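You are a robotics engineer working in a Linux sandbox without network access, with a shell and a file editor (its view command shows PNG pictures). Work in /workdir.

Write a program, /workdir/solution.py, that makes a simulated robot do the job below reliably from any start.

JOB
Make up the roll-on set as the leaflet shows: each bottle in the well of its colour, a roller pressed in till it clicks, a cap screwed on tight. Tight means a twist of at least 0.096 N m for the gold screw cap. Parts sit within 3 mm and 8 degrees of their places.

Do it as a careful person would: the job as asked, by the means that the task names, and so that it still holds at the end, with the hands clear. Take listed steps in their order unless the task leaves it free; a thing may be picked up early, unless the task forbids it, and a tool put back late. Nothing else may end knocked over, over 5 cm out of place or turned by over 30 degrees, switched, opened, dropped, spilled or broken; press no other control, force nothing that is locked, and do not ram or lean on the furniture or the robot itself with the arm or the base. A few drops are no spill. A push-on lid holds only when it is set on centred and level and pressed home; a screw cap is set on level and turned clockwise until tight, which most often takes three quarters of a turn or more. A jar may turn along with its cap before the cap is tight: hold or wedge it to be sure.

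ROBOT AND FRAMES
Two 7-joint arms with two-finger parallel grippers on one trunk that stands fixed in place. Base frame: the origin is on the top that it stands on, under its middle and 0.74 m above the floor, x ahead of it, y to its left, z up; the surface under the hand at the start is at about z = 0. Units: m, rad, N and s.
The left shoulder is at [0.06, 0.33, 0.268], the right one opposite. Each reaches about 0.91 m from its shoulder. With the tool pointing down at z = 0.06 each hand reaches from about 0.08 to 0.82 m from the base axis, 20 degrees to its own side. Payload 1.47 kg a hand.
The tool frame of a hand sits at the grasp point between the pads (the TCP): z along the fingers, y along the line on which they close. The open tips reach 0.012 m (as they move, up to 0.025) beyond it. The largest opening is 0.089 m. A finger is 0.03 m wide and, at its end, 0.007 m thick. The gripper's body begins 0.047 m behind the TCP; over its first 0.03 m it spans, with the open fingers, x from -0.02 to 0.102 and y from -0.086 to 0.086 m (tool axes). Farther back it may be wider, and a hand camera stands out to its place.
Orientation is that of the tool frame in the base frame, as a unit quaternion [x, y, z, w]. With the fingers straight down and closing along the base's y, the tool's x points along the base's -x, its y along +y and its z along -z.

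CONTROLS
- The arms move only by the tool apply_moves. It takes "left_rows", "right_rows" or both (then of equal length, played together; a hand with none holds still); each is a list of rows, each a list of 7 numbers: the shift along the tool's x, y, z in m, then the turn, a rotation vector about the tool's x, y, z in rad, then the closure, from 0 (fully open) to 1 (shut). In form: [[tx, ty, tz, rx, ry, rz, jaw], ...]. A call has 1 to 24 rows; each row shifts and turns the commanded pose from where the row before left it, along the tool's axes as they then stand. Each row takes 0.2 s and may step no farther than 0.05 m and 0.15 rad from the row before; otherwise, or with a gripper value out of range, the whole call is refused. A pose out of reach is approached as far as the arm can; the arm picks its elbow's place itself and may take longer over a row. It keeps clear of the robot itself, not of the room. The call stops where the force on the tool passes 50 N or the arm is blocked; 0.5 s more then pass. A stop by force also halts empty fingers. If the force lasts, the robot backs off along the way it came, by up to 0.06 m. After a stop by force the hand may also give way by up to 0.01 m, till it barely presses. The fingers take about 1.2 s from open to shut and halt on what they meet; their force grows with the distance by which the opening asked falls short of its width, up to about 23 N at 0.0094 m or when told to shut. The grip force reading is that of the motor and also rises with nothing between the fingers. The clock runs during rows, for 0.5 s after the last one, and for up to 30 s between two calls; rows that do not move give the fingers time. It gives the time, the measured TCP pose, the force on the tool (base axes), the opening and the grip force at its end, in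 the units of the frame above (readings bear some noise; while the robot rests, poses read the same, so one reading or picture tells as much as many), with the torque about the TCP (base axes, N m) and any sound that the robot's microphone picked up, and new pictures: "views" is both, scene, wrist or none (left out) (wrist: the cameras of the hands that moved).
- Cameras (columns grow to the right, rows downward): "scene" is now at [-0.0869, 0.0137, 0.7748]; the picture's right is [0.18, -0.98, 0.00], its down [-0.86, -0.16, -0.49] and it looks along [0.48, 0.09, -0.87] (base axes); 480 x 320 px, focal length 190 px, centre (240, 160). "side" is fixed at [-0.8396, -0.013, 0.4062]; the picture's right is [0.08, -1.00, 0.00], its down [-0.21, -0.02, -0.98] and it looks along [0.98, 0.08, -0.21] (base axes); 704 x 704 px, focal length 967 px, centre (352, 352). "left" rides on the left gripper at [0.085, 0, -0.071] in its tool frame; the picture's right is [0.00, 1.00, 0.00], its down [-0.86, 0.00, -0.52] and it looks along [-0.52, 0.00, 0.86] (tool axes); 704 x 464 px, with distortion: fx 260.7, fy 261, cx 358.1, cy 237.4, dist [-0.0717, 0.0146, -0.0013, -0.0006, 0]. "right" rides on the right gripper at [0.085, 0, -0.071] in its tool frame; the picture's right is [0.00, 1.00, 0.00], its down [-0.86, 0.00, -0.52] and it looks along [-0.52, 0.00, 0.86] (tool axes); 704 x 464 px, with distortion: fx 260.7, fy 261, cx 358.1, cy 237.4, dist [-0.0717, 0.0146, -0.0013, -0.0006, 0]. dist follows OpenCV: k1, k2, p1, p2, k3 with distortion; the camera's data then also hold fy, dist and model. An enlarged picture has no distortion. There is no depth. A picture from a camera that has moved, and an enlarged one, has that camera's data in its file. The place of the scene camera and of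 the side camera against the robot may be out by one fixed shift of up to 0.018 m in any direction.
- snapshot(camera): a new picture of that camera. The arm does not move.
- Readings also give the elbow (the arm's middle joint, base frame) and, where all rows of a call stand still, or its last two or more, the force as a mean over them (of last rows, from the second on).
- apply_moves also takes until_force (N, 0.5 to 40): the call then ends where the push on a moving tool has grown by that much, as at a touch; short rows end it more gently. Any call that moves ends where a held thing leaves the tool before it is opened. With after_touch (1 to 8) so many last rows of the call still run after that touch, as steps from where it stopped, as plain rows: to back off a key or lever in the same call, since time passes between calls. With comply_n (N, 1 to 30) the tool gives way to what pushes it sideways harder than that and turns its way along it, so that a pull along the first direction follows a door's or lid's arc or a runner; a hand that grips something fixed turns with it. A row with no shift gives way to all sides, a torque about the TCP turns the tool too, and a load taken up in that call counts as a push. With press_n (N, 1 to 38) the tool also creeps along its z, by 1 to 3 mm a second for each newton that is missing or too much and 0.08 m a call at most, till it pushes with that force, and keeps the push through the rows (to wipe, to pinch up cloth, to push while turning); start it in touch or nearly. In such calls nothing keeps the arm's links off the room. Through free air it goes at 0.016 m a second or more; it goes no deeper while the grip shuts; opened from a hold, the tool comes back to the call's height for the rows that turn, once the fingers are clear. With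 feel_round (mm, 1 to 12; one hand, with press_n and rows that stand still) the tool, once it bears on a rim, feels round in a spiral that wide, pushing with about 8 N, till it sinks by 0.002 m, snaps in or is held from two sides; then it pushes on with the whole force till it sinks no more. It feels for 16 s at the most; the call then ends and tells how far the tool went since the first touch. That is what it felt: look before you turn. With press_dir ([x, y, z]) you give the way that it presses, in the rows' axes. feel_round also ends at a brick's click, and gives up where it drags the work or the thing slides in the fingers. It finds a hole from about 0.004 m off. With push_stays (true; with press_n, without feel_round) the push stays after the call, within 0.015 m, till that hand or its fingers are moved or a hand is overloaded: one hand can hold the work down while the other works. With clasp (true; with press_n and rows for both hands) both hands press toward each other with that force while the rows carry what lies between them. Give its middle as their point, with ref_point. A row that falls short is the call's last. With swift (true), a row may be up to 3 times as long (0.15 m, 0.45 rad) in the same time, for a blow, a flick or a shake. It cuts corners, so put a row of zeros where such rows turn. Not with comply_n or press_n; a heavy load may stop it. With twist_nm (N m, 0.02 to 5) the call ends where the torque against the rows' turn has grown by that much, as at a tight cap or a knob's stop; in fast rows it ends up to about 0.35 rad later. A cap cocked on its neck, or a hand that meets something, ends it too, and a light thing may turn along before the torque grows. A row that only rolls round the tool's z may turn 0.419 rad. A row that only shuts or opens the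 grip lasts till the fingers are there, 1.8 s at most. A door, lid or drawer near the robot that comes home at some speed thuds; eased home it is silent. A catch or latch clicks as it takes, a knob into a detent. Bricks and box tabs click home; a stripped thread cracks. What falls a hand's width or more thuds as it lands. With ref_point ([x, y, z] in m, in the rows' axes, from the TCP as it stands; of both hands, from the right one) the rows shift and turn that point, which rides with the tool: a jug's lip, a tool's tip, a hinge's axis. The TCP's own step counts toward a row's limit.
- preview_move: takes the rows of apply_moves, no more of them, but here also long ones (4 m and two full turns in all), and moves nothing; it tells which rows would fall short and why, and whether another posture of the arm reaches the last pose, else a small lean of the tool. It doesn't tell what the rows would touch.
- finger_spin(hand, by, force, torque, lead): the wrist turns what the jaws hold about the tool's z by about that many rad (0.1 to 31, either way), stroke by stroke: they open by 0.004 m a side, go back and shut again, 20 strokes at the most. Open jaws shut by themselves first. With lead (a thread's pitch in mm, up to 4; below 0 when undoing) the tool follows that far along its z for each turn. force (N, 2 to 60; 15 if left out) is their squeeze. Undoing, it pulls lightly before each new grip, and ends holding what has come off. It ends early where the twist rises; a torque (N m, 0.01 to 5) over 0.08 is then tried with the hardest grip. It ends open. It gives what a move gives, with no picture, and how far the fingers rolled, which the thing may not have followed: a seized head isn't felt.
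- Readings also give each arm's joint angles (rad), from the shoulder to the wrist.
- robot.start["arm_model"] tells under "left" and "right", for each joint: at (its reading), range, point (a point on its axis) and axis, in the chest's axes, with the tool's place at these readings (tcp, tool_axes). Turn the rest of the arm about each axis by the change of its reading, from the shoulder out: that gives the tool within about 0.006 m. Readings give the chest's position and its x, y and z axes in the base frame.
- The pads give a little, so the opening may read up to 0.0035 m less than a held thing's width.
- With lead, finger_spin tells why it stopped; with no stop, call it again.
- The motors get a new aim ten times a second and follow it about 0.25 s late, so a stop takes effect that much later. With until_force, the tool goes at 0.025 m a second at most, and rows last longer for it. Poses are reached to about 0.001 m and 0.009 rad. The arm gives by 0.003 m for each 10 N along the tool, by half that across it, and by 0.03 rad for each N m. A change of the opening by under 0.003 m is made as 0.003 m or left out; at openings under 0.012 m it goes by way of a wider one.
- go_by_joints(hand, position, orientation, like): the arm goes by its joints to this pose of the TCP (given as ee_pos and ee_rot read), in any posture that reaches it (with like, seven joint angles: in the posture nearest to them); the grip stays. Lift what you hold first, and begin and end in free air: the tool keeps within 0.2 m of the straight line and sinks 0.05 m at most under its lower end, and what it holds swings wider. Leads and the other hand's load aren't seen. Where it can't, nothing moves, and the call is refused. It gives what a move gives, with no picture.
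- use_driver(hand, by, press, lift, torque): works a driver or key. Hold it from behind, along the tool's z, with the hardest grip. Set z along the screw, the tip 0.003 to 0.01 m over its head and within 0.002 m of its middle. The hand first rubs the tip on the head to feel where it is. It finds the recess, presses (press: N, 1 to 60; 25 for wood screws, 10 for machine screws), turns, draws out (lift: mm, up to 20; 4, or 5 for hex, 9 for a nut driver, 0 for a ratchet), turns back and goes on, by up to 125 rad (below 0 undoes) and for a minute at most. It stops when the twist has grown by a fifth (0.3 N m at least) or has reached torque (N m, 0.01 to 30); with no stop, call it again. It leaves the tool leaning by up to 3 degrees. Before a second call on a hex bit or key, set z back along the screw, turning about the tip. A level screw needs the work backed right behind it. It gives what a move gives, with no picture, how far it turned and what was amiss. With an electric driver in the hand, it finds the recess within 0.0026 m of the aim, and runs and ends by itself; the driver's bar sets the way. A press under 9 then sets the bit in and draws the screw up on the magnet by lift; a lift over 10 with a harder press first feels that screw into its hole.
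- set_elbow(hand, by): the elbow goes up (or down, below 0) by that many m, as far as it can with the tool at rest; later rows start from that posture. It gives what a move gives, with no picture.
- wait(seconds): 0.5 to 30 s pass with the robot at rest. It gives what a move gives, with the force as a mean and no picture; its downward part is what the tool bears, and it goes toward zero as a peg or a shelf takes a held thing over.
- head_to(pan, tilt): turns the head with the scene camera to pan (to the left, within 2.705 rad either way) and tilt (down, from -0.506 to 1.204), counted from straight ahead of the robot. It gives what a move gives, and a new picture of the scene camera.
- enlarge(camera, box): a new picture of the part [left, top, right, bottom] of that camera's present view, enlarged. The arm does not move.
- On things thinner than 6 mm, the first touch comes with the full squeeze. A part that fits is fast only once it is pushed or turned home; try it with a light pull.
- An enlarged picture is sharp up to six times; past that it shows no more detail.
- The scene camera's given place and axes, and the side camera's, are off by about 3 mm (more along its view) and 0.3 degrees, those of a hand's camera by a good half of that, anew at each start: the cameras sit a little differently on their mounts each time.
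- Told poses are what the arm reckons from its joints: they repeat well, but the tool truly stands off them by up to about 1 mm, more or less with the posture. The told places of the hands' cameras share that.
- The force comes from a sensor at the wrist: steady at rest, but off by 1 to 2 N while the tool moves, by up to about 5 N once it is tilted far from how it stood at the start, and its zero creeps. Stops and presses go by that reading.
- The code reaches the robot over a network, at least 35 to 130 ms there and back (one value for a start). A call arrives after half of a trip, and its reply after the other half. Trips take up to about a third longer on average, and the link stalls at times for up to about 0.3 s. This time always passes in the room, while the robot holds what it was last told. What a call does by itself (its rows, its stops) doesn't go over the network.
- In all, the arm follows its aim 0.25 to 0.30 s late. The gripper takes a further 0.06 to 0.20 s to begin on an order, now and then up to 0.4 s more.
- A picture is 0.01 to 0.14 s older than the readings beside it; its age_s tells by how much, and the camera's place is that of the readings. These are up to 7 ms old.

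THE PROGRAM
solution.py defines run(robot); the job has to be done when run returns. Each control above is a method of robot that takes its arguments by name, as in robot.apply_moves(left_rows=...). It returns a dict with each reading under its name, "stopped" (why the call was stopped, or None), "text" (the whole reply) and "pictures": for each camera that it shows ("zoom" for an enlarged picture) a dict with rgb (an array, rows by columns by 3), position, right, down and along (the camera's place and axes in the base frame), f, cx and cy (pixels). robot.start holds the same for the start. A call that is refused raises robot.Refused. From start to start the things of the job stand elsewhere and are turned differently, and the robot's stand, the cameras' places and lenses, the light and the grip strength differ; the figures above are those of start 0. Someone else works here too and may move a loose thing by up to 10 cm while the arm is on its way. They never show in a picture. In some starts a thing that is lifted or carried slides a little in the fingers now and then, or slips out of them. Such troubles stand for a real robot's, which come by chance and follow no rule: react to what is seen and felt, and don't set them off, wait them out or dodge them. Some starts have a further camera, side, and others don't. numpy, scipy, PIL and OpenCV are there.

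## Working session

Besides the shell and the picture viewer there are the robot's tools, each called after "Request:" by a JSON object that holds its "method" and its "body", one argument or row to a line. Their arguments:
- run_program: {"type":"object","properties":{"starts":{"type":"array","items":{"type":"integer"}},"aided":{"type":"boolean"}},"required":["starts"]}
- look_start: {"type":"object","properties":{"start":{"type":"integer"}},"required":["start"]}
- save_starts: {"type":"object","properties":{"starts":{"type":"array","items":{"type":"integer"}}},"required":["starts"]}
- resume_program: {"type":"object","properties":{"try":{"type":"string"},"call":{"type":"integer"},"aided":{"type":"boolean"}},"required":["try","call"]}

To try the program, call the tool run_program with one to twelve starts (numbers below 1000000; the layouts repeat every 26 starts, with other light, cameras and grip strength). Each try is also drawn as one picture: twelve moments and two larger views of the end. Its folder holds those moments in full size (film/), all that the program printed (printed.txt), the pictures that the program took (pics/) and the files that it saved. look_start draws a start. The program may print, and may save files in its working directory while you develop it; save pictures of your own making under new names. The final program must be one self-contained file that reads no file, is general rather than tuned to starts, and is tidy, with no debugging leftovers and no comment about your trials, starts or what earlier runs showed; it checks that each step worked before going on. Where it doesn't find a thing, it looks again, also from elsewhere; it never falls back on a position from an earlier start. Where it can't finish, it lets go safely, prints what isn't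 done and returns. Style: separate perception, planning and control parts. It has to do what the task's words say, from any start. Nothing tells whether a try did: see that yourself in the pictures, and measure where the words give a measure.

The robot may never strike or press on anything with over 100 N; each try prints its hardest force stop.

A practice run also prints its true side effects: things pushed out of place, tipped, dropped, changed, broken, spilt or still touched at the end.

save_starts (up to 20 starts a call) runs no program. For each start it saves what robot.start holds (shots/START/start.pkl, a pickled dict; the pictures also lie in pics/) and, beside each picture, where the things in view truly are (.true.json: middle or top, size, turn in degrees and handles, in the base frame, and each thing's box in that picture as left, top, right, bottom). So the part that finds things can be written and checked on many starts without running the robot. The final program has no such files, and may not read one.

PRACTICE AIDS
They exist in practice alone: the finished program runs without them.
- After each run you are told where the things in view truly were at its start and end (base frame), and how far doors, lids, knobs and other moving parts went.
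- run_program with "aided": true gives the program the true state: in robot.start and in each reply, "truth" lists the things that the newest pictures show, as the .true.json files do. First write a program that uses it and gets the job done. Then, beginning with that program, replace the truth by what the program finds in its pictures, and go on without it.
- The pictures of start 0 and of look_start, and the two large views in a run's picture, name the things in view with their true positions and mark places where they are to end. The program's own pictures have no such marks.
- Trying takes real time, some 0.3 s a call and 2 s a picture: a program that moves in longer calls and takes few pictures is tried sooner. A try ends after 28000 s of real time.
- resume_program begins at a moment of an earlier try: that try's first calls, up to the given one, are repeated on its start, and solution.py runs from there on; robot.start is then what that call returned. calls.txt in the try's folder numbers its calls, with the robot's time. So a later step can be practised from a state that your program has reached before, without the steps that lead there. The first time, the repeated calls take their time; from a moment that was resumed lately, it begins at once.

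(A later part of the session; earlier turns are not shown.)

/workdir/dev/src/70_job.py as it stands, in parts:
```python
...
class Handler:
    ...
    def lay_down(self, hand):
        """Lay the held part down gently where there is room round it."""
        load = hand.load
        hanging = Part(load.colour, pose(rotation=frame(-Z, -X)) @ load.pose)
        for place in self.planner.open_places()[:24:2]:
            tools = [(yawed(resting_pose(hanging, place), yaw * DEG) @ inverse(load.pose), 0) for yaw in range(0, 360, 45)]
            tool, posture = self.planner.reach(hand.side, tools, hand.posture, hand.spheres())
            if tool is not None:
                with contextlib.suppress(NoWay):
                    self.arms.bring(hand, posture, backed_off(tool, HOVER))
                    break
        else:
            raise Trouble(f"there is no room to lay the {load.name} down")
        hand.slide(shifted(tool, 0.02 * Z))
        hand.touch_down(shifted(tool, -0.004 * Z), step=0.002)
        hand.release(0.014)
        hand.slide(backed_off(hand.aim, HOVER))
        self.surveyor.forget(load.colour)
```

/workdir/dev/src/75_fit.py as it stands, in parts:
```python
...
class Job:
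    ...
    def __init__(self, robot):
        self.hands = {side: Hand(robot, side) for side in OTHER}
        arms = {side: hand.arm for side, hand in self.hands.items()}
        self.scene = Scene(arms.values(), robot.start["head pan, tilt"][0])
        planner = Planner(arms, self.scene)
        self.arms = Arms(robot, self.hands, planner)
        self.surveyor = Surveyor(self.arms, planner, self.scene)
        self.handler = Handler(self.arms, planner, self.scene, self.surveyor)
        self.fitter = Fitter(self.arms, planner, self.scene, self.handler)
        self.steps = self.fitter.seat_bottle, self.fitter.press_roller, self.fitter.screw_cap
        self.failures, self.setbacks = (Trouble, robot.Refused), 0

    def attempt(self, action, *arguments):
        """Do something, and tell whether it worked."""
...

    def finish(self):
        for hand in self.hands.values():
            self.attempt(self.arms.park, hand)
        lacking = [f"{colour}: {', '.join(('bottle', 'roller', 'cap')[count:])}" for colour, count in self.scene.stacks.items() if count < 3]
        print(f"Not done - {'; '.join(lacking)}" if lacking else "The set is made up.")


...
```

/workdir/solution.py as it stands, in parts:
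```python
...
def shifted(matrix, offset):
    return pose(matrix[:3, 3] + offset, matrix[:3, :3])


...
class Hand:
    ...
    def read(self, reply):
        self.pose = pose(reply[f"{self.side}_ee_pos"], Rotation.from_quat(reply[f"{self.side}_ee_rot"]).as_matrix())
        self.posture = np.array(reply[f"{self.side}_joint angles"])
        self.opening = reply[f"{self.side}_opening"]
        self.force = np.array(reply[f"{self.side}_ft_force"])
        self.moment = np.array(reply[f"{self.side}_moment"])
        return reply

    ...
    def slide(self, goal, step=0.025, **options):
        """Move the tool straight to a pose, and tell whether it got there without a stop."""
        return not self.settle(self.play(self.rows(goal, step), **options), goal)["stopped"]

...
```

```bash
cd /workdir; cat dev/src/50_plan.py
```

```text
OTHER = {"left": "right", "right": "left"}
FIT, PASS, SHIFT, PUSH = "fit", "pass", "shift", "push"
LEAST_COSTS = {FIT: 0, PASS: 1, SHIFT: 4, PUSH: 6}
HOVER = 0.08
STANDOFF = 0.055
OPEN_PLACE = np.array([0.04, 0.15, 0])


@dataclass(eq=False)
class Grasps:
    """Holds on a part that share a use and a width; `tools` are the tool's poses in the part's frame.

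    The use is to FIT the part from above, to PASS it to the other hand, or just to SHIFT it into the open.
    The open fingers have to clear `span`, and they shut to `width`.
    """
    use: str
    span: float
    width: float
    tools: np.ndarray
    costs: np.ndarray


def all_round(kind, use, span, width, holds):
    """Grasps from (tool, cost) pairs, repeated round the part's axis."""
    rolls = np.array([pose(rotation=turn(Z, roll * DEG)) for roll in range(0, 360, 15 if kind.round else 90)])
    tools, costs = map(np.array, zip(*holds))
    return Grasps(use, span, width, (rolls[:, None] @ tools).reshape(-1, 4, 4), np.tile(costs, len(rolls)) + LEAST_COSTS[use])


def pad_pose(pitch, tip, width):
    """The tool's pose with the middle of its fingertips at `tip`; pitch 0 is from the top, 90 degrees from the side."""
    return pose(tip, turn(Y, pitch + np.pi)) @ pose((0, 0, -tip_reach(width)))


@functools.cache
def direct_grasps(kind):
    """Holds on the upper portion along the axis, and holds on the lower portion that leave the upper one free."""
    upper_width, lower_width, widest = kind.widths
    fitting = [(pad_pose(0, (kind.upper + short) * Z, upper_width), 100 * short)
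               for short in np.array((0, 1.5, 3.5) if kind is ROLLERS else (0, 5)) * MM]
    pitches = {ROLLERS: (90, 180), CAPS: (90, 105, 165, 180), BOTTLES: (90, 105, 120, 135)}[kind]
    depths = {ROLLERS: (6, 4.5), CAPS: (8, 5), BOTTLES: (8, 3.5, -1)}[kind]
    passing = []
    for degrees, depth in itertools.product(pitches, depths):
        pitch = degrees * DEG
        corner = -depth * MM * (135 - degrees) / 45 if degrees < 150 else FINGER_HALF_WIDTH * (degrees - 120) / 60
        tip = corner + FINGER_HALF_WIDTH * np.cos(pitch), 0, kind.lower - FINGER_HALF_WIDTH * np.sin(pitch)
        cost = 0.08 * (depths[0] - depth) + 0.02 * min(degrees - 90, 180 - degrees)
        passing.append((pad_pose(pitch, tip, lower_width) @ pose(rotation=turn(Z, np.pi)), cost))
    span = max(lower_width, widest - 3 * MM)
    return all_round(kind, FIT, upper_width, upper_width, fitting), all_round(kind, PASS, span, lower_width, passing)


@functools.cache
def shifting_grasps(kind):
    """Holds across the middle from any side, and holds from one flat end to the other."""
    middle, families = (-2.2 * MM if kind is ROLLERS else 0) * Z, []
    for endwise in (False,) if kind is ROLLERS else (False, True):
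        width, holds = kind.length if endwise else kind.widths[2], []
        for pitch, flipped, depth, aside in itertools.product(
                (90,) if endwise else range(0, 181, 15), (False, True), (7, 5), (0, -4, 4, -8, 8, -11, 11)):
            tool = pose(middle, turn(X, endwise * 90 * DEG)) @ pad_pose(pitch * DEG, (0, 0, 0), width)
            cost = 0.1 * (7 - depth) + 0.006 * aside ** 2 + 0.6 * endwise
            holds.append((tool @ pose((aside * MM, 0, depth * MM), turn(Z, np.pi * flipped)), cost))
        families.append(all_round(kind, SHIFT, width, width, holds))
    return families


def backed_off(tool, distance):
    return tool @ pose((0, 0, -distance))


def short_of(tool):
    """Where a taking hand waits: back and to one side, so that its camera sees the part from two ways as it comes."""
    return tool @ pose((-0.025, 0, -STANDOFF))


@dataclass(eq=False)
class Pick:
    """A plan to take up a part, or to push it by `shove`; `hold` is the tool's pose in the part's frame.

    The arm goes by its joints to `posture`, where the tool is `back` short of the hold, and slides on from there.
    """
    part: Part
    use: str
    hold: np.ndarray
    width: float
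    opening: float
    cost: float
    shove: np.ndarray = field(default_factory=lambda: np.zeros(3))
    side: str = None
    posture: np.ndarray = None
    back: float = HOVER

    @property
    def tool(self):
        return self.part.pose @ self.hold


def roomy(tools, costs, bodies, hand, also=np.zeros((0, 4))):
    """The indices and costs of the best tool poses for which a hand has room, also on its way in."""
    leans = np.arccos(np.clip(-tools[:, 2, 2], -1, 1))
    sweep = np.vstack([hand - (0, 0, back, 0) for back in (0, 0.012, 0.035, HOVER)] + [also])
    sweep[:, 3] += 0.03 * np.maximum(-sweep[:, 2], 0)
    kept = np.flatnonzero(leans < 50 * DEG)
    for spheres, most in ((hand[hand[:, 2] > hand[:, 2].max() - 3 * MM], 400), (hand, 150), (sweep, 40)):
        gaps = gaps_to(bodies, placed(tools[kept], spheres), spheres[:, 3], horizon=0.004)
        totals = costs[kept] + 2 * leans[kept] ** 2 + 0.5 * np.maximum(3 - gaps / MM, 0)
        order = [i for i in np.argsort(totals) if gaps[i] > 1.2 * MM][:most]
        kept, totals = kept[order], totals[order]
    return zip(kept, totals)


def clear_picks(part, grasps, bodies):
    """The picks among these grasps for which the hand has room as it comes in open and then shuts."""
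    tools, shut, picks = part.pose @ grasps.tools, hand_spheres(grasps.width, fine=True), []
    for slack, cramped in ((0.012, 0), (0.007, 0.4), (0.004, 1.2)):
        opening = min(grasps.span + slack, FULL_OPENING)
        picks += [Pick(part, grasps.use, grasps.tools[i], grasps.width, opening, cost)
                  for i, cost in roomy(tools, grasps.costs + cramped, bodies, hand_spheres(opening, fine=True), shut)]
    return picks


# Rings of points that mark out the room which a hand needs over a place.
FUNNEL = np.array([radius * heading(angle) + height * Z for angle in np.arange(16) * np.pi / 8 for radius, height in
                   np.array([(15, 4), (28, 4), (41, 4), (54, 4), (60, 40), (90, 90), (130, 140)]) * MM])


def crowding(bodies, places):
    """The share of the hand's room over each place that things take up."""
    points = (places[:, None] + FUNNEL).reshape(-1, 1, 3)
    return (gaps_to(bodies, points, 0) < 2 * MM).reshape(len(places), -1).mean(1)


def pushing_tools(part, way):
    """Tool poses, with their costs, for shut fingertips that stand behind a part and face the way it is to go."""
    heights, across = to_world(part.pose, part.solid.corners)[:, 2], np.cross(Z, way)
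    height = min(np.ptp(heights), 0.028)
    rear = -(part.solid.corners @ (way @ part.pose[:3, :3])).min()
    tips = fingers(0).corners
    leans = [turn(way, lean * DEG) for lean in (0, 20, -20, 35, -35, 47, -47)] + [turn(across, lean * DEG) for lean in (25, -25)]
    for lean, facing in itertools.product(leans, (across, -across)):
        rotation = lean @ frame(-Z, facing)
        depths = tips @ rotation[2]
        lowest = rotation @ tips[depths < depths.min() + MM].mean(0)
        for level, behind, aside in itertools.product((0.3, 0.5, 0.75), (4, 7, 10, 13), (0, 5, -5, 10, -10)):
            tip = part.centre * (1, 1, 0) + (heights.min() + level * height) * Z - (rear + behind * MM) * way + aside * MM * across
            yield pose(tip - lowest, rotation), 2 * abs(level - 0.4) + 0.005 * aside ** 2


def clear_pushes(part, bodies, open_place):
    """Ways to push a part toward where there is more room."""
    corners, runs, shoves, picks = to_world(part.pose, part.solid.corners), np.arange(17) * 0.005, [], []
    foot = np.r_[part.centre[:2], corners[:, 2].min()]
    for way in map(heading, np.arange(24) * 15 * DEG):
        gaps = gaps_to(bodies, corners[corners[:, 2] > foot[2] + 3 * MM] + runs[:, None, None] * way, 0)
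        ends = foot + np.outer(runs[np.cumprod(gaps > min(gaps[0], 1.5 * MM) - 0.5 * MM) > 0][5:], way)
        if len(ends):
            costs = 10 * crowding(bodies, ends) + 6 * (norm(ends - open_place) - norm(foot - open_place)) + 5 * norm(ends - foot)
            shoves.append((costs.min(), ends[costs.argmin()] - foot))
    hand = hand_spheres(0, fine=True)
    for cost, shove in sorted(shoves, key=lambda pair: pair[0])[:12]:
        tools, costs = map(np.array, zip(*pushing_tools(part, unit(shove))))
        for i, total in roomy(tools, costs + LEAST_COSTS[PUSH] + cost, bodies + [part], hand):
            track = np.array([shifted(tools[i], share * shove) for share in np.linspace(0, 1, 7)])
            if gaps_to(bodies, placed(track, hand), hand[:, 3]).min() > 1.2 * MM:
                picks.append(Pick(part, PUSH, inverse(part.pose) @ tools[i], 0, 0, total, shove))
    return picks


class Planner:
    """Chooses holds, postures and places for the two arms in a scene."""

    def __init__(self, arms, scene):
        self.arms, self.scene = arms, scene
        self.meetings = {}

    def space(self, side, spheres=None, other=None):
        """The room for one arm; without `other`, the other arm is taken to make way."""
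        if other is None:
            other = self.arms[OTHER[side]].shoulder[None], Arm.LINK_RADII[:1] + ARM_BERTH
        spheres = hand_spheres(0.04) if spheres is None else spheres
        return Space(self.arms[side], spheres, self.scene.bodies(), self.scene.robot_bodies, other)

    def picks(self, part, use):
        bodies = self.scene.bodies(but=part)
        if use == PUSH:
            return clear_pushes(part, bodies, to_world(self.scene.board, OPEN_PLACE))
        families = shifting_grasps(part.kind) if use == SHIFT else direct_grasps(part.kind)
        return [pick for grasps in families if grasps.use == use for pick in clear_picks(part, grasps, bodies)]

    def pick(self, parts, postures, shunned=(), uses=tuple(LEAST_COSTS)):
        """The best way to get at one of these parts, or None; ways like the shunned picks cost more."""
        best, least = None, np.inf
        for use in uses:
            picks = [pick for part in parts if least > LEAST_COSTS[use] + 0.8 for pick in self.picks(part, use)]
            for pick, side in itertools.product(sorted(picks, key=lambda pick: pick.cost)[:300], postures):
                cost = pick.cost + sum(3 * likeness(pick.tool, other.tool) for other in shunned if (other.side, other.use) == (side, use))
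                for back, detour in ((HOVER, 0), (2 * HOVER, 0.8)):
                    if cost + detour + 0.3 < least:
                        posture, effort = self.space(side, hand_spheres(pick.opening)).best_posture(
                            backed_off(pick.tool, back), postures[side], then=[pick.tool, shifted(pick.tool, pick.shove)])
                        if cost + detour + 0.4 * effort < least and self.berth(side, posture, postures) is not None:
                            least = cost + detour + 0.4 * effort
                            best = replace(pick, cost=least, side=side, posture=posture, back=back)
        return best

    def meeting_tools(self, load):
        """Poses for the giving tool such that both tools lean alike, with a cost for each place."""
        axis = load[:3, 2]
        pitch = angle_between(Z, -axis)
        places = itertools.product((0.2, 0.27, 0.34, 0.41), (-0.12, -0.04, 0.04, 0.12, 0.2, 0.28), (0.11, 0.15, 0.2, 0.27, 0.34))
        for place, way, skew in itertools.product(places, np.arange(0, 360, 30) * DEG, (0, -20 * DEG, 20 * DEG)):
            along = np.sin(pitch / 2 + skew) * heading(way) - np.cos(pitch / 2 + skew) * Z
            rotation = frame(along, -Z)
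            over_stand = FURNITURE["stand"].distance(to_local(self.scene.board, np.array([place]) * (1, 1, 0)))[0] < 0.03
            yield pose(place - rotation @ load[:3, 3], rotation), 8 * place[2] + abs(skew) + 0.7 * over_stand

    def ranked_meetings(self, giver, load, kind):
        """Meeting places with their costs, in the order of their ease for both arms; it is kept for like holds."""
        key = giver, round(angle_between(Z, load[:3, 2]) / (15 * DEG))
        if key not in self.meetings:
            toward, ranked = unit(self.arms[OTHER[giver]].shoulder - self.arms[giver].shoulder), []
            for tool, cost in self.meeting_tools(load):
                if unit(tool[:3, 2] * (1, 1, 0)) @ toward > 0.4:
                    tools = tool, taking_tools(tool, tool @ load, kind)[0]
                    for side, goal in zip((giver, OTHER[giver]), tools):
                        cost += awkwardness(self.arms[side].postures(goal, 0.2)).min(initial=np.inf)
                    ranked.append((cost, tool))
            self.meetings[key] = sorted((pair for pair in ranked if np.isfinite(pair[0])), key=lambda pair: pair[0])
        return self.meetings[key]

    def meetings_for(self, giver, load, postures):
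        """Costs, postures of the giver, and postures of the taker short of the part, for passing on a held part."""
        taker, kind = OTHER[giver], load.kind
        giving = np.vstack([hand_spheres(kind.widths[1] + 0.012), cover(load)])
        taking, space = hand_spheres(kind.widths[2] + 0.012), self.space(giver, giving)
        for cost, tool in self.ranked_meetings(giver, load.pose, kind)[:300]:
            if gaps_to(space.bodies, placed(tool[None], giving), giving[:, 3])[0] < 0.02:
                continue
            give, effort = space.best_posture(tool, postures[giver], 0.02, then=[backed_off(tool, STANDOFF)])
            if give is None:
                continue
            other = self.space(taker, taking, space.occupied(give, ARM_BERTH))
            retreat = self.arms[giver].follow(give, backed_off(tool, STANDOFF))
            for goal in taking_tools(tool, tool @ load.pose, kind):
                take, other_effort = other.best_posture(short_of(goal), postures[taker], 0.02, then=[goal])
                if take is None or not hands_clear(tool, giving, goal, taking):
                    continue
                gaps = other.gaps(take)[0], self.space(giver, giving, other.occupied(take, ARM_BERTH)).gaps(retreat)[0]
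                if min(gaps) > 0.008:
                    yield cost + 0.3 * (effort + other_effort) + 30 * np.maximum(0.045 - np.array(gaps), 0).sum(), give, take

    def meetings_by_ease(self, giver, load, postures):
        found = itertools.islice(self.meetings_for(giver, load, postures), 16)
        return [meeting[1:] for meeting in sorted(found, key=lambda meeting: meeting[0])]

    def parks(self, side):
        """Postures in which an arm waits high above the table."""
        arm, space = self.arms[side], self.space(side, hand_spheres(FULL_OPENING))
        outward = np.sign(arm.shoulder[1])
        for degrees, radius in itertools.product((-10, 10, -30, 50, 100), (0.3, 0.26)):
            way = heading(outward * degrees * DEG)
            postures = arm.postures(pose(arm.shoulder * (1, 1, 0) + radius * way + 0.33 * Z, frame(-Z, -way)))
            for posture in postures[np.argsort(awkwardness(postures))[:1]]:
                if space.gaps(posture)[0] > 0.025:
                    yield posture

    def berth(self, side, posture, postures):
        """A posture for the other arm, its present one if that will do, that leaves room for this one's."""
        other = OTHER[side]
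        centres, radii = self.space(side, hand_spheres(FULL_OPENING)).occupied(posture)
        for berth in itertools.chain([postures[other]], self.parks(other)):
            if gaps_between(centres[None], radii, *self.space(other, hand_spheres(FULL_OPENING)).occupied(berth))[0] > 0.03 + ARM_BERTH:
                return berth
        return None

    def reach(self, side, tools, start, spheres=None, back=HOVER):
        """Of several tool poses, the easiest to come down to, and the posture `back` short of it."""
        space, options = self.space(side, spheres), []
        for tool, cost in tools:
            posture, effort = space.best_posture(backed_off(tool, back), start, then=[tool])
            if posture is not None and space.gaps(posture)[0] > 0.01:
                options.append((cost + effort, tool, posture))
        return min(options, key=lambda option: option[0])[1:] if options else (None, None)

    def open_places(self):
        """Places on the table in front of the board where a part can be laid, the roomiest and most central first."""
        offsets = np.array(list(itertools.product(np.arange(-0.2, 0.25, 0.02), np.arange(-0.02, 0.1, 0.02), [0.0])))
        places = to_world(self.scene.board, OPEN_PLACE + offsets)
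        return places[np.argsort(crowding(self.scene.bodies(), places) + 0.05 * norm(offsets))]


def resting_pose(part, place):
    """The pose in which a part rests at a place, turned as little as may be from its present one."""
    rest = min(part.kind.rests, key=lambda rest: abs(rest - angle_between(part.axis, Z)))
    axis = np.cos(rest) * Z + np.sin(rest) * unit(part.axis * (1, 1, 0))
    rotation = turn(unit(np.cross(part.axis, axis)), angle_between(part.axis, axis)) @ part.pose[:3, :3]
    return pose(place + resting_height(part.kind, rotation) * Z, rotation)


def yawed(at, angle):
    return pose(at[:3, 3], turn(Z, angle) @ at[:3, :3])


def likeness(a, b):
    return np.exp(-(norm(a[:3, 3] - b[:3, 3]) / 0.03) ** 2 - (norm(rotation_between(a, b)) / 0.6) ** 2)


def taking_tools(giving_tool, held, kind):
    """The two poses in which the other hand takes a part's upper portion, closing across the giver's fingers."""
    reach = to_local(held, to_world(giving_tool, fingers(kind.widths[1]).corners))
    top = reach[norm(reach[:, :2]) < 0.035, 2].max()
    tip = held @ pose((0, 0, max(kind.upper, top + 3 * MM) + tip_reach(kind.widths[0])))
    return [pose(tip[:3, 3], frame(-tip[:3, 2], sign * giving_tool[:3, 1])) for sign in (1, -1)]


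def hands_clear(tool, spheres, other_tool, other_spheres):
    """Whether two hands keep apart, leaving aside their fingertips, which interlace."""
    bulk, other_bulk = (hand[hand[:, 2] < -0.03] for hand in (spheres, other_spheres))
    return gaps_between(placed(tool[None], bulk), bulk[:, 3], placed(other_tool[None], other_bulk)[0], other_bulk[:, 3])[0] > 0.008
```

```bash
cd /workdir; python3 - <<'E'
def sub(p,a,b):
    s=open(p).read(); assert s.count(a)==1,(p,a,s.count(a)); open(p,'w').write(s.replace(a,b))
sub('dev/src/70_job.py','hand.slide(shifted(tool, 0.02 * Z))','hand.slide(shifted(tool, 0.035 * Z))')
sub('dev/src/75_fit.py','self.failures, self.setbacks = (Trouble, robot.Refused), 0','self.failures, self.setbacks = (Trouble, robot.Refused, ValueError, cv2.error), 0')
sub('dev/src/75_fit.py','''    def finish(self):
        for hand''','''    def finish(self):
        """Leave the hands empty and clear of the table, and report."""
        self.attempt(self.handler.empty_hands)
        for hand''')
E
dev/build.sh dev/log.py dev/full.py; python3 -c "import ast;ast.parse(open('solution.py').read())"
```

```text
(no output)
```

Request:
{"method": "run_program", "body": {
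  "starts": [35,36,37,38,39,40,41,42,43,44,45,46],
  "aided": true
}}

```text
start 35: the program ran to its end; ended at 1107 s after 584 calls; force stops 0; side effects: none; picture: runs/038_start35/film.png
truly, at the start (base frame, m): purple roll-on bottle middle [0.575, 0.176, 0.014], turned 59.0 degrees; blue roll-on bottle middle [0.633, 0.255, 0.014], turned -133.0 degrees; green roll-on bottle middle [0.09, -0.207, 0.014], turned 116.0 degrees; red roll-on bottle middle [0.392, 0.083, 0.042], turned -39.0 degrees; roller ball insert middle [0.459, 0.25, 0.017], turned -64.0 degrees; roller ball insert middle [0.542, 0.4, 0.018], turned -136.0 degrees; roller ball insert middle [0.225, 0.016, 0.017], turned -14.0 degrees; gold screw cap middle [0.592, 0.238, 0.013], turned 26.0 degrees; gold screw cap middle [0.57, 0.36, 0.022], turned -14.0 degrees; gold screw cap middle [0.163, -0.05, 0.022], turned 139.0 degrees; gold screw cap middle [0.1, -0.029, 0.022], turned -44.0 degrees; roll-on set leaflet middle [0.525, -0.048, 0.133], turned -137.0 degrees; marble oil stand middle [0.339, 0.134, 0.024], turned -135.0 degrees; roll-on board middle [0.339, 0.134, 0.011], turned -135.0 degrees
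truly, at the end (base frame, m): purple roll-on bottle middle [0.407, 0.202, 0.052], turned -47.0 degrees; blue roll-on bottle middle [0.362, 0.157, 0.052], turned 133.0 degrees; green roll-on bottle middle [0.317, 0.112, 0.052], turned -47.0 degrees; red roll-on bottle middle [0.272, 0.067, 0.052], turned 43.0 degrees; roller ball insert middle [0.407, 0.202, 0.088], turned 29.0 degrees; roller ball insert middle [0.272, 0.067, 0.088], turned 42.0 degrees; roller ball insert middle [0.362, 0.157, 0.088], turned -127.0 degrees; gold screw cap middle [0.317, 0.112, 0.09], turned 168.0 degrees; gold screw cap middle [0.272, 0.067, 0.09], turned 39.0 degrees; gold screw cap middle [0.362, 0.157, 0.09], turned 48.0 degrees; gold screw cap middle [0.407, 0.202, 0.09], turned -148.0 degrees; marble oil stand middle [0.34, 0.135, 0.024], turned -135.0 degrees; roll-on set leaflet middle [0.525, -0.048, 0.133], turned -137.0 degrees; roll-on board middle [0.339, 0.134, 0.011], turned -135.0 degrees
The set is made up.
refusals 9
real 1754 s

start 36: the program ran to its end; ended at 1060 s after 571 calls; force stops 0; side effects: none; picture: runs/038_start36/film.png
truly, at the start (base frame, m): purple roll-on bottle middle [0.465, 0.247, 0.042], turned 112.0 degrees; blue roll-on bottle middle [0.529, 0.317, 0.042], turned 165.0 degrees; green roll-on bottle middle [0.236, 0.22, 0.014], turned 32.0 degrees; red roll-on bottle middle [0.294, -0.068, 0.014], turned 8.0 degrees; roller ball insert middle [0.512, 0.176, 0.008], turned 103.0 degrees; roller ball insert middle [0.425, 0.343, 0.008], turned 81.0 degrees; roller ball insert middle [0.351, 0.023, 0.008], turned -107.0 degrees; roller ball insert middle [0.202, -0.133, 0.009], turned -122.0 degrees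; gold screw cap middle [0.692, 0.386, 0.013], turned -164.0 degrees; gold screw cap middle [0.542, 0.408, 0.022], turned -156.0 degrees; gold screw cap middle [0.115, -0.168, 0.018], turned 174.0 degrees; gold screw cap middle [0.104, -0.065, 0.022], turned 8.0 degrees; roll-on set leaflet middle [0.475, -0.068, 0.133], turned -136.0 degrees; marble oil stand middle [0.339, 0.134, 0.024], turned -135.0 degrees; roll-on board middle [0.339, 0.134, 0.011], turned -135.0 degrees
truly, at the end (base frame, m): purple roll-on bottle middle [0.408, 0.202, 0.052], turned 133.0 degrees; blue roll-on bottle middle [0.362, 0.157, 0.052], turned 133.0 degrees; green roll-on bottle middle [0.317, 0.112, 0.052], turned 43.0 degrees; red roll-on bottle middle [0.272, 0.066, 0.052], turned 133.0 degrees; roller ball insert middle [0.272, 0.066, 0.088], turned -119.0 degrees; roller ball insert middle [0.408, 0.202, 0.088], turned -118.0 degrees; roller ball insert middle [0.362, 0.157, 0.088], turned 109.0 degrees; gold screw cap middle [0.272, 0.066, 0.09], turned 154.0 degrees; gold screw cap middle [0.317, 0.112, 0.09], turned 45.0 degrees; gold screw cap middle [0.408, 0.202, 0.09], turned -117.0 degrees; gold screw cap middle [0.362, 0.157, 0.09], turned -103.0 degrees; roll-on set leaflet middle [0.477, -0.07, 0.133], turned -135.0 degrees; marble oil stand middle [0.34, 0.134, 0.024], turned -135.0 degrees; roll-on board middle [0.34, 0.134, 0.011], turned -135.0 degrees
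#91 Setback: the left hand missed the green bottle
#496 Setback: the gold cap left the left hand
The set is made up.
refusals 15
real 1699 s

start 37: the program ran to its end; ended at 941 s after 507 calls; force stops 0; side effects: none; picture: runs/038_start37/film.png
truly, at the start (base frame, m): purple roll-on bottle middle [0.523, 0.161, 0.033], turned 72.0 degrees; blue roll-on bottle middle [0.19, 0.166, 0.014], turned 76.0 degrees; green roll-on bottle middle [0.19, -0.035, 0.042], turned 128.0 degrees; red roll-on bottle middle [0.325, 0.021, 0.042], turned -19.0 degrees; roller ball insert middle [0.445, 0.297, 0.024], turned -135.0 degrees; roller ball insert middle [0.354, 0.238, 0.017], turned 63.0 degrees; roller ball insert middle [0.42, 0.09, 0.008], turned 166.0 degrees; roller ball insert middle [0.139, -0.104, 0.017], turned 120.0 degrees; gold screw cap middle [0.657, 0.462, 0.013], turned 64.0 degrees; gold screw cap middle [0.57, 0.344, 0.022], turned 82.0 degrees; gold screw cap middle [0.066, -0.118, 0.018], turned -135.0 degrees; gold screw cap middle [0.105, -0.048, 0.022], turned -157.0 degrees; roll-on set leaflet middle [0.51, -0.018, 0.133], turned -132.0 degrees; marble oil stand middle [0.339, 0.134, 0.024], turned -135.0 degrees; roll-on board middle [0.339, 0.134, 0.011], turned -135.0 degrees
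truly, at the end (base frame, m): purple roll-on bottle middle [0.408, 0.202, 0.052], turned -47.0 degrees; blue roll-on bottle middle [0.362, 0.157, 0.052], turned -47.0 degrees; green roll-on bottle middle [0.317, 0.112, 0.052], turned -137.0 degrees; red roll-on bottle middle [0.272, 0.066, 0.052], turned 43.0 degrees; roller ball insert middle [0.272, 0.066, 0.088], turned 88.0 degrees; roller ball insert middle [0.362, 0.157, 0.088], turned -118.0 degrees; roller ball insert middle [0.408, 0.202, 0.088], turned 85.0 degrees; roller ball insert middle [0.317, 0.112, 0.088], turned -125.0 degrees; gold screw cap middle [0.317, 0.112, 0.09], turned 168.0 degrees; gold screw cap middle [0.272, 0.066, 0.09], turned -139.0 degrees; gold screw cap middle [0.408, 0.202, 0.09], turned 75.0 degrees; gold screw cap middle [0.362, 0.157, 0.09], turned 46.0 degrees; roll-on set leaflet middle [0.521, -0.025, 0.133], turned -131.0 degrees; marble oil stand middle [0.34, 0.134, 0.024], turned -135.0 degrees; roll-on board middle [0.34, 0.134, 0.011], turned -135.0 degrees
The set is made up.
refusals 21
real 1502 s

start 38: the program ran to its end; ended at 1156 s after 602 calls; force stops 0; side effects: none; picture: runs/038_start38/film.png
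truly, at the start (base frame, m): purple roll-on bottle middle [0.503, 0.053, 0.014], turned -88.0 degrees; blue roll-on bottle middle [0.575, 0.144, 0.014], turned -172.0 degrees; green roll-on bottle middle [0.172, 0.07, 0.014], turned -146.0 degrees; red roll-on bottle middle [0.205, -0.112, 0.042], turned 162.0 degrees; roller ball insert middle [0.481, 0.206, 0.018], turned 25.0 degrees; roller ball insert middle [0.502, 0.327, 0.017], turned -43.0 degrees; roller ball insert middle [0.217, -0.034, 0.018], turned 64.0 degrees; roller ball insert middle [0.272, 0.124, 0.008], turned 170.0 degrees; gold screw cap middle [0.529, 0.285, 0.022], turned 19.0 degrees; gold screw cap middle [0.646, 0.302, 0.016], turned 59.0 degrees; gold screw cap middle [0.16, -0.246, 0.013], turned -35.0 degrees; gold screw cap middle [0.134, -0.02, 0.018], turned -178.0 degrees; roll-on set leaflet middle [0.544, -0.082, 0.133], turned -134.0 degrees; marble oil stand middle [0.339, 0.064, 0.024], turned -135.0 degrees; roll-on board middle [0.339, 0.064, 0.011], turned -135.0 degrees
truly, at the end (base frame, m): purple roll-on bottle middle [0.408, 0.132, 0.052], turned 133.0 degrees; blue roll-on bottle middle [0.362, 0.086, 0.052], turned 133.0 degrees; green roll-on bottle middle [0.317, 0.041, 0.052], turned 133.0 degrees; red roll-on bottle middle [0.272, -0.004, 0.052], turned -137.0 degrees; roller ball insert middle [0.272, -0.004, 0.088], turned -120.0 degrees; roller ball insert middle [0.317, 0.041, 0.088], turned 54.0 degrees; roller ball insert middle [0.408, 0.132, 0.088], turned -102.0 degrees; roller ball insert middle [0.362, 0.086, 0.088], turned -58.0 degrees; gold screw cap middle [0.272, -0.004, 0.09], turned -138.0 degrees; gold screw cap middle [0.317, 0.041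, 0.09], turned -103.0 degrees; gold screw cap middle [0.362, 0.086, 0.09], turned 28.0 degrees; gold screw cap middle [0.408, 0.132, 0.09], turned -170.0 degrees; marble oil stand middle [0.34, 0.064, 0.024], turned -135.0 degrees; roll-on board middle [0.34, 0.064, 0.011], turned -135.0 degrees; roll-on set leaflet middle [0.544, -0.082, 0.133], turned -134.0 degrees
The set is made up.
refusals 5
real 1813 s

start 39: the program ran to its end; ended at 1192 s after 647 calls; force stops 0; side effects: none; picture: runs/038_start39/film.png
truly, at the start (base frame, m): purple roll-on bottle middle [0.472, 0.259, 0.042], turned 150.0 degrees; blue roll-on bottle middle [0.639, 0.25, 0.014], turned -97.0 degrees; green roll-on bottle middle [0.166, -0.033, 0.042], turned 151.0 degrees; red roll-on bottle middle [0.28, -0.089, 0.028], turned 29.0 degrees; roller ball insert middle [0.546, 0.203, 0.008], turned 70.0 degrees; roller ball insert middle [0.505, 0.301, 0.017], turned 32.0 degrees; roller ball insert middle [0.197, 0.01, 0.017], turned 37.0 degrees; roller ball insert middle [0.202, 0.156, 0.009], turned -64.0 degrees; gold screw cap middle [0.425, 0.341, 0.018], turned 160.0 degrees; gold screw cap middle [0.541, 0.364, 0.022], turned -91.0 degrees; gold screw cap middle [0.099, -0.181, 0.013], turned -121.0 degrees; gold screw cap middle [0.2, -0.089, 0.022], turned -151.0 degrees; roll-on set leaflet middle [0.511, -0.036, 0.133], turned -139.0 degrees; marble oil stand middle [0.339, 0.134, 0.024], turned -135.0 degrees; roll-on board middle [0.339, 0.134, 0.011], turned -135.0 degrees
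truly, at the end (base frame, m): purple roll-on bottle middle [0.408, 0.202, 0.052], turned -47.0 degrees; blue roll-on bottle middle [0.362, 0.157, 0.052], turned -47.0 degrees; green roll-on bottle middle [0.317, 0.112, 0.052], turned -137.0 degrees; red roll-on bottle middle [0.272, 0.066, 0.052], turned 133.0 degrees; roller ball insert middle [0.272, 0.066, 0.088], turned -94.0 degrees; roller ball insert middle [0.408, 0.202, 0.088], turned 108.0 degrees; roller ball insert middle [0.317, 0.112, 0.088], turned 0.0 degrees; gold screw cap middle [0.362, 0.157, 0.09], turned -137.0 degrees; gold screw cap middle [0.317, 0.112, 0.09], turned 155.0 degrees; gold screw cap middle [0.408, 0.202, 0.09], turned 25.0 degrees; gold screw cap middle [0.272, 0.066, 0.09], turned 45.0 degrees; roll-on set leaflet middle [0.511, -0.037, 0.133], turned -140.0 degrees; marble oil stand middle [0.34, 0.134, 0.024], turned -135.0 degrees; roll-on board middle [0.34, 0.134, 0.011], turned -135.0 degrees
#334 Setback: the pale roller left the left hand
#443 Setback: the gold cap left the left hand
The set is made up.
refusals 15
real 1923 s

start 40: the program ran to its end; ended at 1012 s after 539 calls; force stops 0; side effects: none; picture: runs/038_start40/film.png
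truly, at the start (base frame, m): purple roll-on bottle middle [0.496, 0.16, 0.033], turned -130.0 degrees; blue roll-on bottle middle [0.544, 0.261, 0.042], turned -148.0 degrees; green roll-on bottle middle [0.198, -0.069, 0.042], turned -94.0 degrees; red roll-on bottle middle [0.391, 0.019, 0.024], turned 49.0 degrees; roller ball insert middle [0.48, 0.262, 0.017], turned 1.0 degrees; roller ball insert middle [0.377, 0.262, 0.017], turned -44.0 degrees; roller ball insert middle [0.259, -0.081, 0.009], turned -160.0 degrees; roller ball insert middle [0.109, -0.086, 0.017], turned -77.0 degrees; gold screw cap middle [0.535, 0.32, 0.022], turned 73.0 degrees; gold screw cap middle [0.632, 0.343, 0.022], turned 152.0 degrees; gold screw cap middle [0.101, 0.133, 0.013], turned 159.0 degrees; gold screw cap middle [0.159, -0.245, 0.013], turned -95.0 degrees; roll-on set leaflet middle [0.471, -0.068, 0.133], turned -130.0 degrees; marble oil stand middle [0.339, 0.134, 0.024], turned -135.0 degrees; roll-on board middle [0.339, 0.134, 0.011], turned -135.0 degrees
truly, at the end (base frame, m): purple roll-on bottle middle [0.408, 0.202, 0.052], turned -47.0 degrees; blue roll-on bottle middle [0.362, 0.157, 0.052], turned 43.0 degrees; green roll-on bottle middle [0.317, 0.112, 0.052], turned 43.0 degrees; red roll-on bottle middle [0.272, 0.066, 0.052], turned 133.0 degrees; roller ball insert middle [0.408, 0.202, 0.088], turned 31.0 degrees; roller ball insert middle [0.272, 0.066, 0.088], turned -92.0 degrees; roller ball insert middle [0.362, 0.157, 0.088], turned -76.0 degrees; gold screw cap middle [0.317, 0.112, 0.09], turned -104.0 degrees; gold screw cap middle [0.272, 0.066, 0.09], turned 76.0 degrees; gold screw cap middle [0.408, 0.202, 0.09], turned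 -13.0 degrees; gold screw cap middle [0.362, 0.157, 0.09], turned 12.0 degrees; roll-on set leaflet middle [0.471, -0.068, 0.133], turned -130.0 degrees; marble oil stand middle [0.34, 0.134, 0.024], turned -135.0 degrees; roll-on board middle [0.34, 0.134, 0.011], turned -135.0 degrees
#220 Setback: the right hand missed the pale roller
The set is made up.
refusals 9
real 1573 s

start 41: the program ran to its end; ended at 1459 s after 755 calls; force stops 0; side effects: none; picture: runs/038_start41/film.png
truly, at the start (base frame, m): purple roll-on bottle middle [0.414, -0.02, 0.03], turned -55.0 degrees; blue roll-on bottle middle [0.393, 0.308, 0.014], turned -36.0 degrees; green roll-on bottle middle [0.131, 0.011, 0.014], turned -4.0 degrees; red roll-on bottle middle [0.292, -0.137, 0.033], turned 45.0 degrees; roller ball insert middle [0.523, 0.169, 0.018], turned 101.0 degrees; roller ball insert middle [0.612, 0.24, 0.018], turned 106.0 degrees; roller ball insert middle [0.341, -0.064, 0.008], turned -44.0 degrees; gold screw cap middle [0.57, 0.198, 0.022], turned -135.0 degrees; gold screw cap middle [0.54, 0.387, 0.013], turned 148.0 degrees; gold screw cap middle [0.129, -0.143, 0.022], turned -19.0 degrees; gold screw cap middle [0.055, -0.201, 0.016], turned -134.0 degrees; roll-on set leaflet middle [0.518, -0.071, 0.133], turned -138.0 degrees; marble oil stand middle [0.339, 0.064, 0.024], turned -135.0 degrees; roll-on board middle [0.339, 0.064, 0.011], turned -135.0 degrees
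truly, at the end (base frame, m): purple roll-on bottle middle [0.408, 0.131, 0.052], turned 43.0 degrees; blue roll-on bottle middle [0.362, 0.086, 0.052], turned -137.0 degrees; green roll-on bottle middle [0.317, 0.041, 0.052], turned -47.0 degrees; red roll-on bottle middle [0.272, -0.004, 0.052], turned 133.0 degrees; roller ball insert middle [0.317, 0.041, 0.088], turned 27.0 degrees; roller ball insert middle [0.272, -0.004, 0.088], turned -149.0 degrees; roller ball insert middle [0.408, 0.131, 0.088], turned 71.0 degrees; gold screw cap middle [0.317, 0.041, 0.09], turned 42.0 degrees; gold screw cap middle [0.272, -0.004, 0.09], turned 42.0 degrees; gold screw cap middle [0.362, 0.086, 0.09], turned 43.0 degrees; gold screw cap middle [0.408, 0.131, 0.09], turned -20.0 degrees; marble oil stand middle [0.34, 0.064, 0.024], turned -135.0 degrees; roll-on set leaflet middle [0.518, -0.072, 0.133], turned -138.0 degrees; roll-on board middle [0.34, 0.064, 0.011], turned -135.0 degrees
#300 Setback: the right hand missed the pale roller
#456 Setback: the right hand missed the pale roller
#691 Setback: the gold cap left the right hand
The set is made up.
refusals 5
real 2322 s

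start 42: the program ran to its end; ended at 1206 s after 689 calls; force stops 0; side effects: none; picture: runs/038_start42/film.png
truly, at the start (base frame, m): purple roll-on bottle middle [0.432, 0.062, 0.014], turned 5.0 degrees; blue roll-on bottle middle [0.33, 0.292, 0.014], turned -127.0 degrees; green roll-on bottle middle [0.148, -0.065, 0.042], turned 175.0 degrees; red roll-on bottle middle [0.344, -0.024, 0.014], turned -163.0 degrees; roller ball insert middle [0.51, 0.166, 0.008], turned -72.0 degrees; roller ball insert middle [0.268, 0.191, 0.008], turned 172.0 degrees; roller ball insert middle [0.235, -0.047, 0.017], turned -26.0 degrees; roller ball insert middle [0.205, -0.074, 0.017], turned -72.0 degrees; gold screw cap middle [0.591, 0.313, 0.022], turned -163.0 degrees; gold screw cap middle [0.68, 0.43, 0.013], turned -147.0 degrees; gold screw cap middle [0.151, 0.076, 0.017], turned -154.0 degrees; marble oil stand middle [0.339, 0.134, 0.024], turned -135.0 degrees; roll-on board middle [0.339, 0.134, 0.011], turned -135.0 degrees; roll-on set leaflet middle [0.47, -0.078, 0.133], turned -133.0 degrees
truly, at the end (base frame, m): purple roll-on bottle middle [0.408, 0.202, 0.052], turned 43.0 degrees; blue roll-on bottle middle [0.362, 0.157, 0.052], turned 133.0 degrees; green roll-on bottle middle [0.317, 0.112, 0.052], turned 133.0 degrees; red roll-on bottle middle [0.272, 0.067, 0.052], turned -47.0 degrees; roller ball insert middle [0.408, 0.202, 0.088], turned -118.0 degrees; roller ball insert middle [0.362, 0.157, 0.088], turned -14.0 degrees; roller ball insert middle [0.272, 0.067, 0.088], turned -121.0 degrees; gold screw cap middle [0.317, 0.112, 0.09], turned -130.0 degrees; gold screw cap middle [0.272,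 0.067, 0.09], turned 79.0 degrees; gold screw cap middle [0.362, 0.157, 0.09], turned 132.0 degrees; gold screw cap middle [0.408, 0.202, 0.09], turned 118.0 degrees; roll-on set leaflet middle [0.47, -0.078, 0.133], turned -133.0 degrees; marble oil stand middle [0.34, 0.134, 0.024], turned -135.0 degrees; roll-on board middle [0.34, 0.134, 0.011], turned -135.0 degrees
#175 Setback: the blue bottle did not go into its place
The set is made up.
refusals 45
real 1980 s

start 43: the program ran to its end; ended at 1083 s after 568 calls; force stops 0; side effects: none; picture: runs/038_start43/film.png
truly, at the start (base frame, m): purple roll-on bottle middle [0.497, 0.278, 0.042], turned 133.0 degrees; blue roll-on bottle middle [0.671, 0.389, 0.014], turned -27.0 degrees; green roll-on bottle middle [0.108, -0.197, 0.014], turned 58.0 degrees; red roll-on bottle middle [0.233, -0.028, 0.042], turned -143.0 degrees; roller ball insert middle [0.457, 0.239, 0.017], turned -104.0 degrees; roller ball insert middle [0.519, 0.402, 0.018], turned 169.0 degrees; roller ball insert middle [0.317, -0.024, 0.008], turned -47.0 degrees; roller ball insert middle [0.127, 0.064, 0.009], turned 61.0 degrees; gold screw cap middle [0.279, 0.202, 0.017], turned -174.0 degrees; gold screw cap middle [0.319, 0.247, 0.013], turned 132.0 degrees; gold screw cap middle [0.092, -0.105, 0.022], turned -45.0 degrees; gold screw cap middle [0.092, -0.047, 0.022], turned -118.0 degrees; roll-on set leaflet middle [0.55, -0.012, 0.133], turned -141.0 degrees; marble oil stand middle [0.339, 0.134, 0.024], turned -135.0 degrees; roll-on board middle [0.339, 0.134, 0.011], turned -135.0 degrees
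truly, at the end (base frame, m): purple roll-on bottle middle [0.408, 0.202, 0.052], turned -47.0 degrees; blue roll-on bottle middle [0.362, 0.157, 0.052], turned 43.0 degrees; green roll-on bottle middle [0.317, 0.112, 0.052], turned -137.0 degrees; red roll-on bottle middle [0.272, 0.067, 0.052], turned -137.0 degrees; roller ball insert middle [0.272, 0.067, 0.088], turned -146.0 degrees; roller ball insert middle [0.317, 0.112, 0.088], turned 55.0 degrees; roller ball insert middle [0.408, 0.202, 0.088], turned 30.0 degrees; roller ball insert middle [0.362, 0.157, 0.088], turned -148.0 degrees; gold screw cap middle [0.317, 0.112, 0.09], turned -10.0 degrees; gold screw cap middle [0.408, 0.202, 0.09], turned 156.0 degrees; gold screw cap middle [0.272, 0.067, 0.09], turned -110.0 degrees; gold screw cap middle [0.362, 0.157, 0.09], turned -135.0 degrees; roll-on set leaflet middle [0.55, -0.012, 0.133], turned -141.0 degrees; marble oil stand middle [0.34, 0.134, 0.024], turned -135.0 degrees; roll-on board middle [0.34, 0.134, 0.011], turned -135.0 degrees
#426 Setback: the gold cap left the left hand
#457 Setback: the gold cap left the left hand
The set is made up.
refusals 10
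real 1646 s

start 44: the program ran to its end; ended at 1027 s after 532 calls; force stops 0; side effects: none; picture: runs/038_start44/film.png
truly, at the start (base frame, m): purple roll-on bottle middle [0.549, 0.149, 0.014], turned -118.0 degrees; blue roll-on bottle middle [0.632, 0.331, 0.042], turned 124.0 degrees; green roll-on bottle middle [0.184, -0.2, 0.014], turned 153.0 degrees; red roll-on bottle middle [0.416, 0.036, 0.014], turned -115.0 degrees; roller ball insert middle [0.425, 0.13, 0.018], turned 44.0 degrees; roller ball insert middle [0.52, 0.321, 0.018], turned -41.0 degrees; roller ball insert middle [0.22, -0.033, 0.018], turned -130.0 degrees; gold screw cap middle [0.517, 0.397, 0.022], turned 138.0 degrees; gold screw cap middle [0.401, 0.322, 0.017], turned 135.0 degrees; gold screw cap middle [0.113, 0.053, 0.016], turned 136.0 degrees; gold screw cap middle [0.148, -0.044, 0.022], turned -140.0 degrees; roll-on set leaflet middle [0.523, -0.042, 0.133], turned -140.0 degrees; marble oil stand middle [0.339, 0.134, 0.024], turned -135.0 degrees; roll-on board middle [0.339, 0.134, 0.011], turned -135.0 degrees
truly, at the end (base frame, m): purple roll-on bottle middle [0.408, 0.202, 0.052], turned 133.0 degrees; blue roll-on bottle middle [0.362, 0.157, 0.052], turned 133.0 degrees; green roll-on bottle middle [0.317, 0.112, 0.052], turned -137.0 degrees; red roll-on bottle middle [0.272, 0.066, 0.052], turned -47.0 degrees; roller ball insert middle [0.362, 0.157, 0.088], turned -118.0 degrees; roller ball insert middle [0.408, 0.202, 0.088], turned 58.0 degrees; roller ball insert middle [0.317, 0.112, 0.088], turned 32.0 degrees; gold screw cap middle [0.272, 0.066, 0.09], turned 70.0 degrees; gold screw cap middle [0.317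, 0.112, 0.09], turned -133.0 degrees; gold screw cap middle [0.362, 0.157, 0.09], turned -120.0 degrees; gold screw cap middle [0.408, 0.202, 0.09], turned 43.0 degrees; roll-on set leaflet middle [0.523, -0.042, 0.133], turned -140.0 degrees; marble oil stand middle [0.34, 0.134, 0.024], turned -135.0 degrees; roll-on board middle [0.34, 0.134, 0.011], turned -135.0 degrees
The set is made up.
refusals 18
real 1700 s

start 45: the program ran to its end; ended at 999 s after 530 calls; force stops 0; side effects: none; picture: runs/038_start45/film.png
truly, at the start (base frame, m): purple roll-on bottle middle [0.479, 0.032, 0.014], turned -161.0 degrees; blue roll-on bottle middle [0.439, 0.334, 0.014], turned 17.0 degrees; green roll-on bottle middle [0.189, -0.091, 0.042], turned -14.0 degrees; red roll-on bottle middle [0.392, -0.026, 0.033], turned 149.0 degrees; roller ball insert middle [0.547, 0.171, 0.018], turned 41.0 degrees; roller ball insert middle [0.366, 0.183, 0.018], turned -54.0 degrees; roller ball insert middle [0.216, -0.051, 0.018], turned 140.0 degrees; roller ball insert middle [0.135, -0.063, 0.018], turned -169.0 degrees; gold screw cap middle [0.653, 0.275, 0.022], turned -32.0 degrees; gold screw cap middle [0.575, 0.217, 0.022], turned 111.0 degrees; gold screw cap middle [0.228, -0.15, 0.022], turned -110.0 degrees; gold screw cap middle [0.149, 0.081, 0.013], turned -55.0 degrees; marble oil stand middle [0.375, 0.099, 0.024], turned -135.0 degrees; roll-on set leaflet middle [0.589, -0.062, 0.133], turned -134.0 degrees; roll-on board middle [0.375, 0.099, 0.011], turned -135.0 degrees
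truly, at the end (base frame, m): purple roll-on bottle middle [0.443, 0.167, 0.052], turned -47.0 degrees; blue roll-on bottle middle [0.398, 0.122, 0.052], turned 133.0 degrees; green roll-on bottle middle [0.352, 0.076, 0.052], turned 133.0 degrees; red roll-on bottle middle [0.307, 0.031, 0.052], turned -137.0 degrees; roller ball insert middle [0.307, 0.031, 0.088], turned -121.0 degrees; roller ball insert middle [0.352, 0.076, 0.088], turned 60.0 degrees; roller ball insert middle [0.443, 0.167, 0.088], turned 77.0 degrees; gold screw cap middle [0.352, 0.076, 0.09], turned 45.0 degrees; gold screw cap middle [0.307, 0.031, 0.09], turned -109.0 degrees; gold screw cap middle [0.398, 0.122, 0.09], turned 44.0 degrees; gold screw cap middle [0.443, 0.167, 0.09], turned -91.0 degrees; marble oil stand middle [0.375, 0.099, 0.024], turned -135.0 degrees; roll-on board middle [0.375, 0.099, 0.011], turned -135.0 degrees; roll-on set leaflet middle [0.589, -0.062, 0.133], turned -134.0 degrees
#95 Setback: the blue bottle left the left hand
#303 Setback: the pale roller left the right hand
The set is made up.
refusals 3
real 1540 s

start 46: the program ran to its end; ended at 1413 s after 761 calls; force stops 0; side effects: none; picture: runs/038_start46/film.png
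truly, at the start (base frame, m): purple roll-on bottle middle [0.293, -0.117, 0.033], turned 43.0 degrees; blue roll-on bottle middle [0.482, 0.262, 0.042], turned -133.0 degrees; green roll-on bottle middle [0.122, -0.187, 0.042], turned 34.0 degrees; red roll-on bottle middle [0.294, -0.167, 0.014], turned 55.0 degrees; roller ball insert middle [0.452, 0.029, 0.008], turned -9.0 degrees; roller ball insert middle [0.285, 0.152, 0.009], turned 22.0 degrees; roller ball insert middle [0.141, -0.078, 0.024], turned -135.0 degrees; roller ball insert middle [0.076, -0.027, 0.009], turned -23.0 degrees; gold screw cap middle [0.251, 0.267, 0.013], turned -37.0 degrees; gold screw cap middle [0.522, 0.391, 0.013], turned -117.0 degrees; gold screw cap middle [0.061, -0.196, 0.022], turned 8.0 degrees; gold screw cap middle [0.107, -0.253, 0.022], turned 134.0 degrees; marble oil stand middle [0.304, 0.028, 0.024], turned -135.0 degrees; roll-on board middle [0.304, 0.028, 0.011], turned -135.0 degrees; roll-on set leaflet middle [0.541, -0.086, 0.133], turned -141.0 degrees
truly, at the end (base frame, m): purple roll-on bottle middle [0.372, 0.096, 0.052], turned 133.0 degrees; blue roll-on bottle middle [0.327, 0.051, 0.052], turned -137.0 degrees; green roll-on bottle middle [0.282, 0.006, 0.052], turned -47.0 degrees; red roll-on bottle middle [0.236, -0.04, 0.052], turned 133.0 degrees; roller ball insert middle [0.327, 0.051, 0.088], turned -125.0 degrees; roller ball insert middle [0.282, 0.006, 0.088], turned -14.0 degrees; roller ball insert middle [0.236, -0.04, 0.088], turned -129.0 degrees; roller ball insert middle [0.372, 0.096, 0.088], turned -4.0 degrees; gold screw cap middle [0.282, 0.006, 0.09], turned -168.0 degrees; gold screw cap middle [0.236, -0.04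, 0.09], turned -7.0 degrees; gold screw cap middle [0.327, 0.051, 0.09], turned 46.0 degrees; gold screw cap middle [0.372, 0.096, 0.09], turned 80.0 degrees; roll-on set leaflet middle [0.541, -0.086, 0.133], turned -141.0 degrees; marble oil stand middle [0.304, 0.028, 0.024], turned -135.0 degrees; roll-on board middle [0.304, 0.028, 0.011], turned -135.0 degrees
#169 Setback: no red bottle could be taken up
#217 Setback: there is no room to take up the red bottle
The set is made up.
refusals 46
real 2285 s
```

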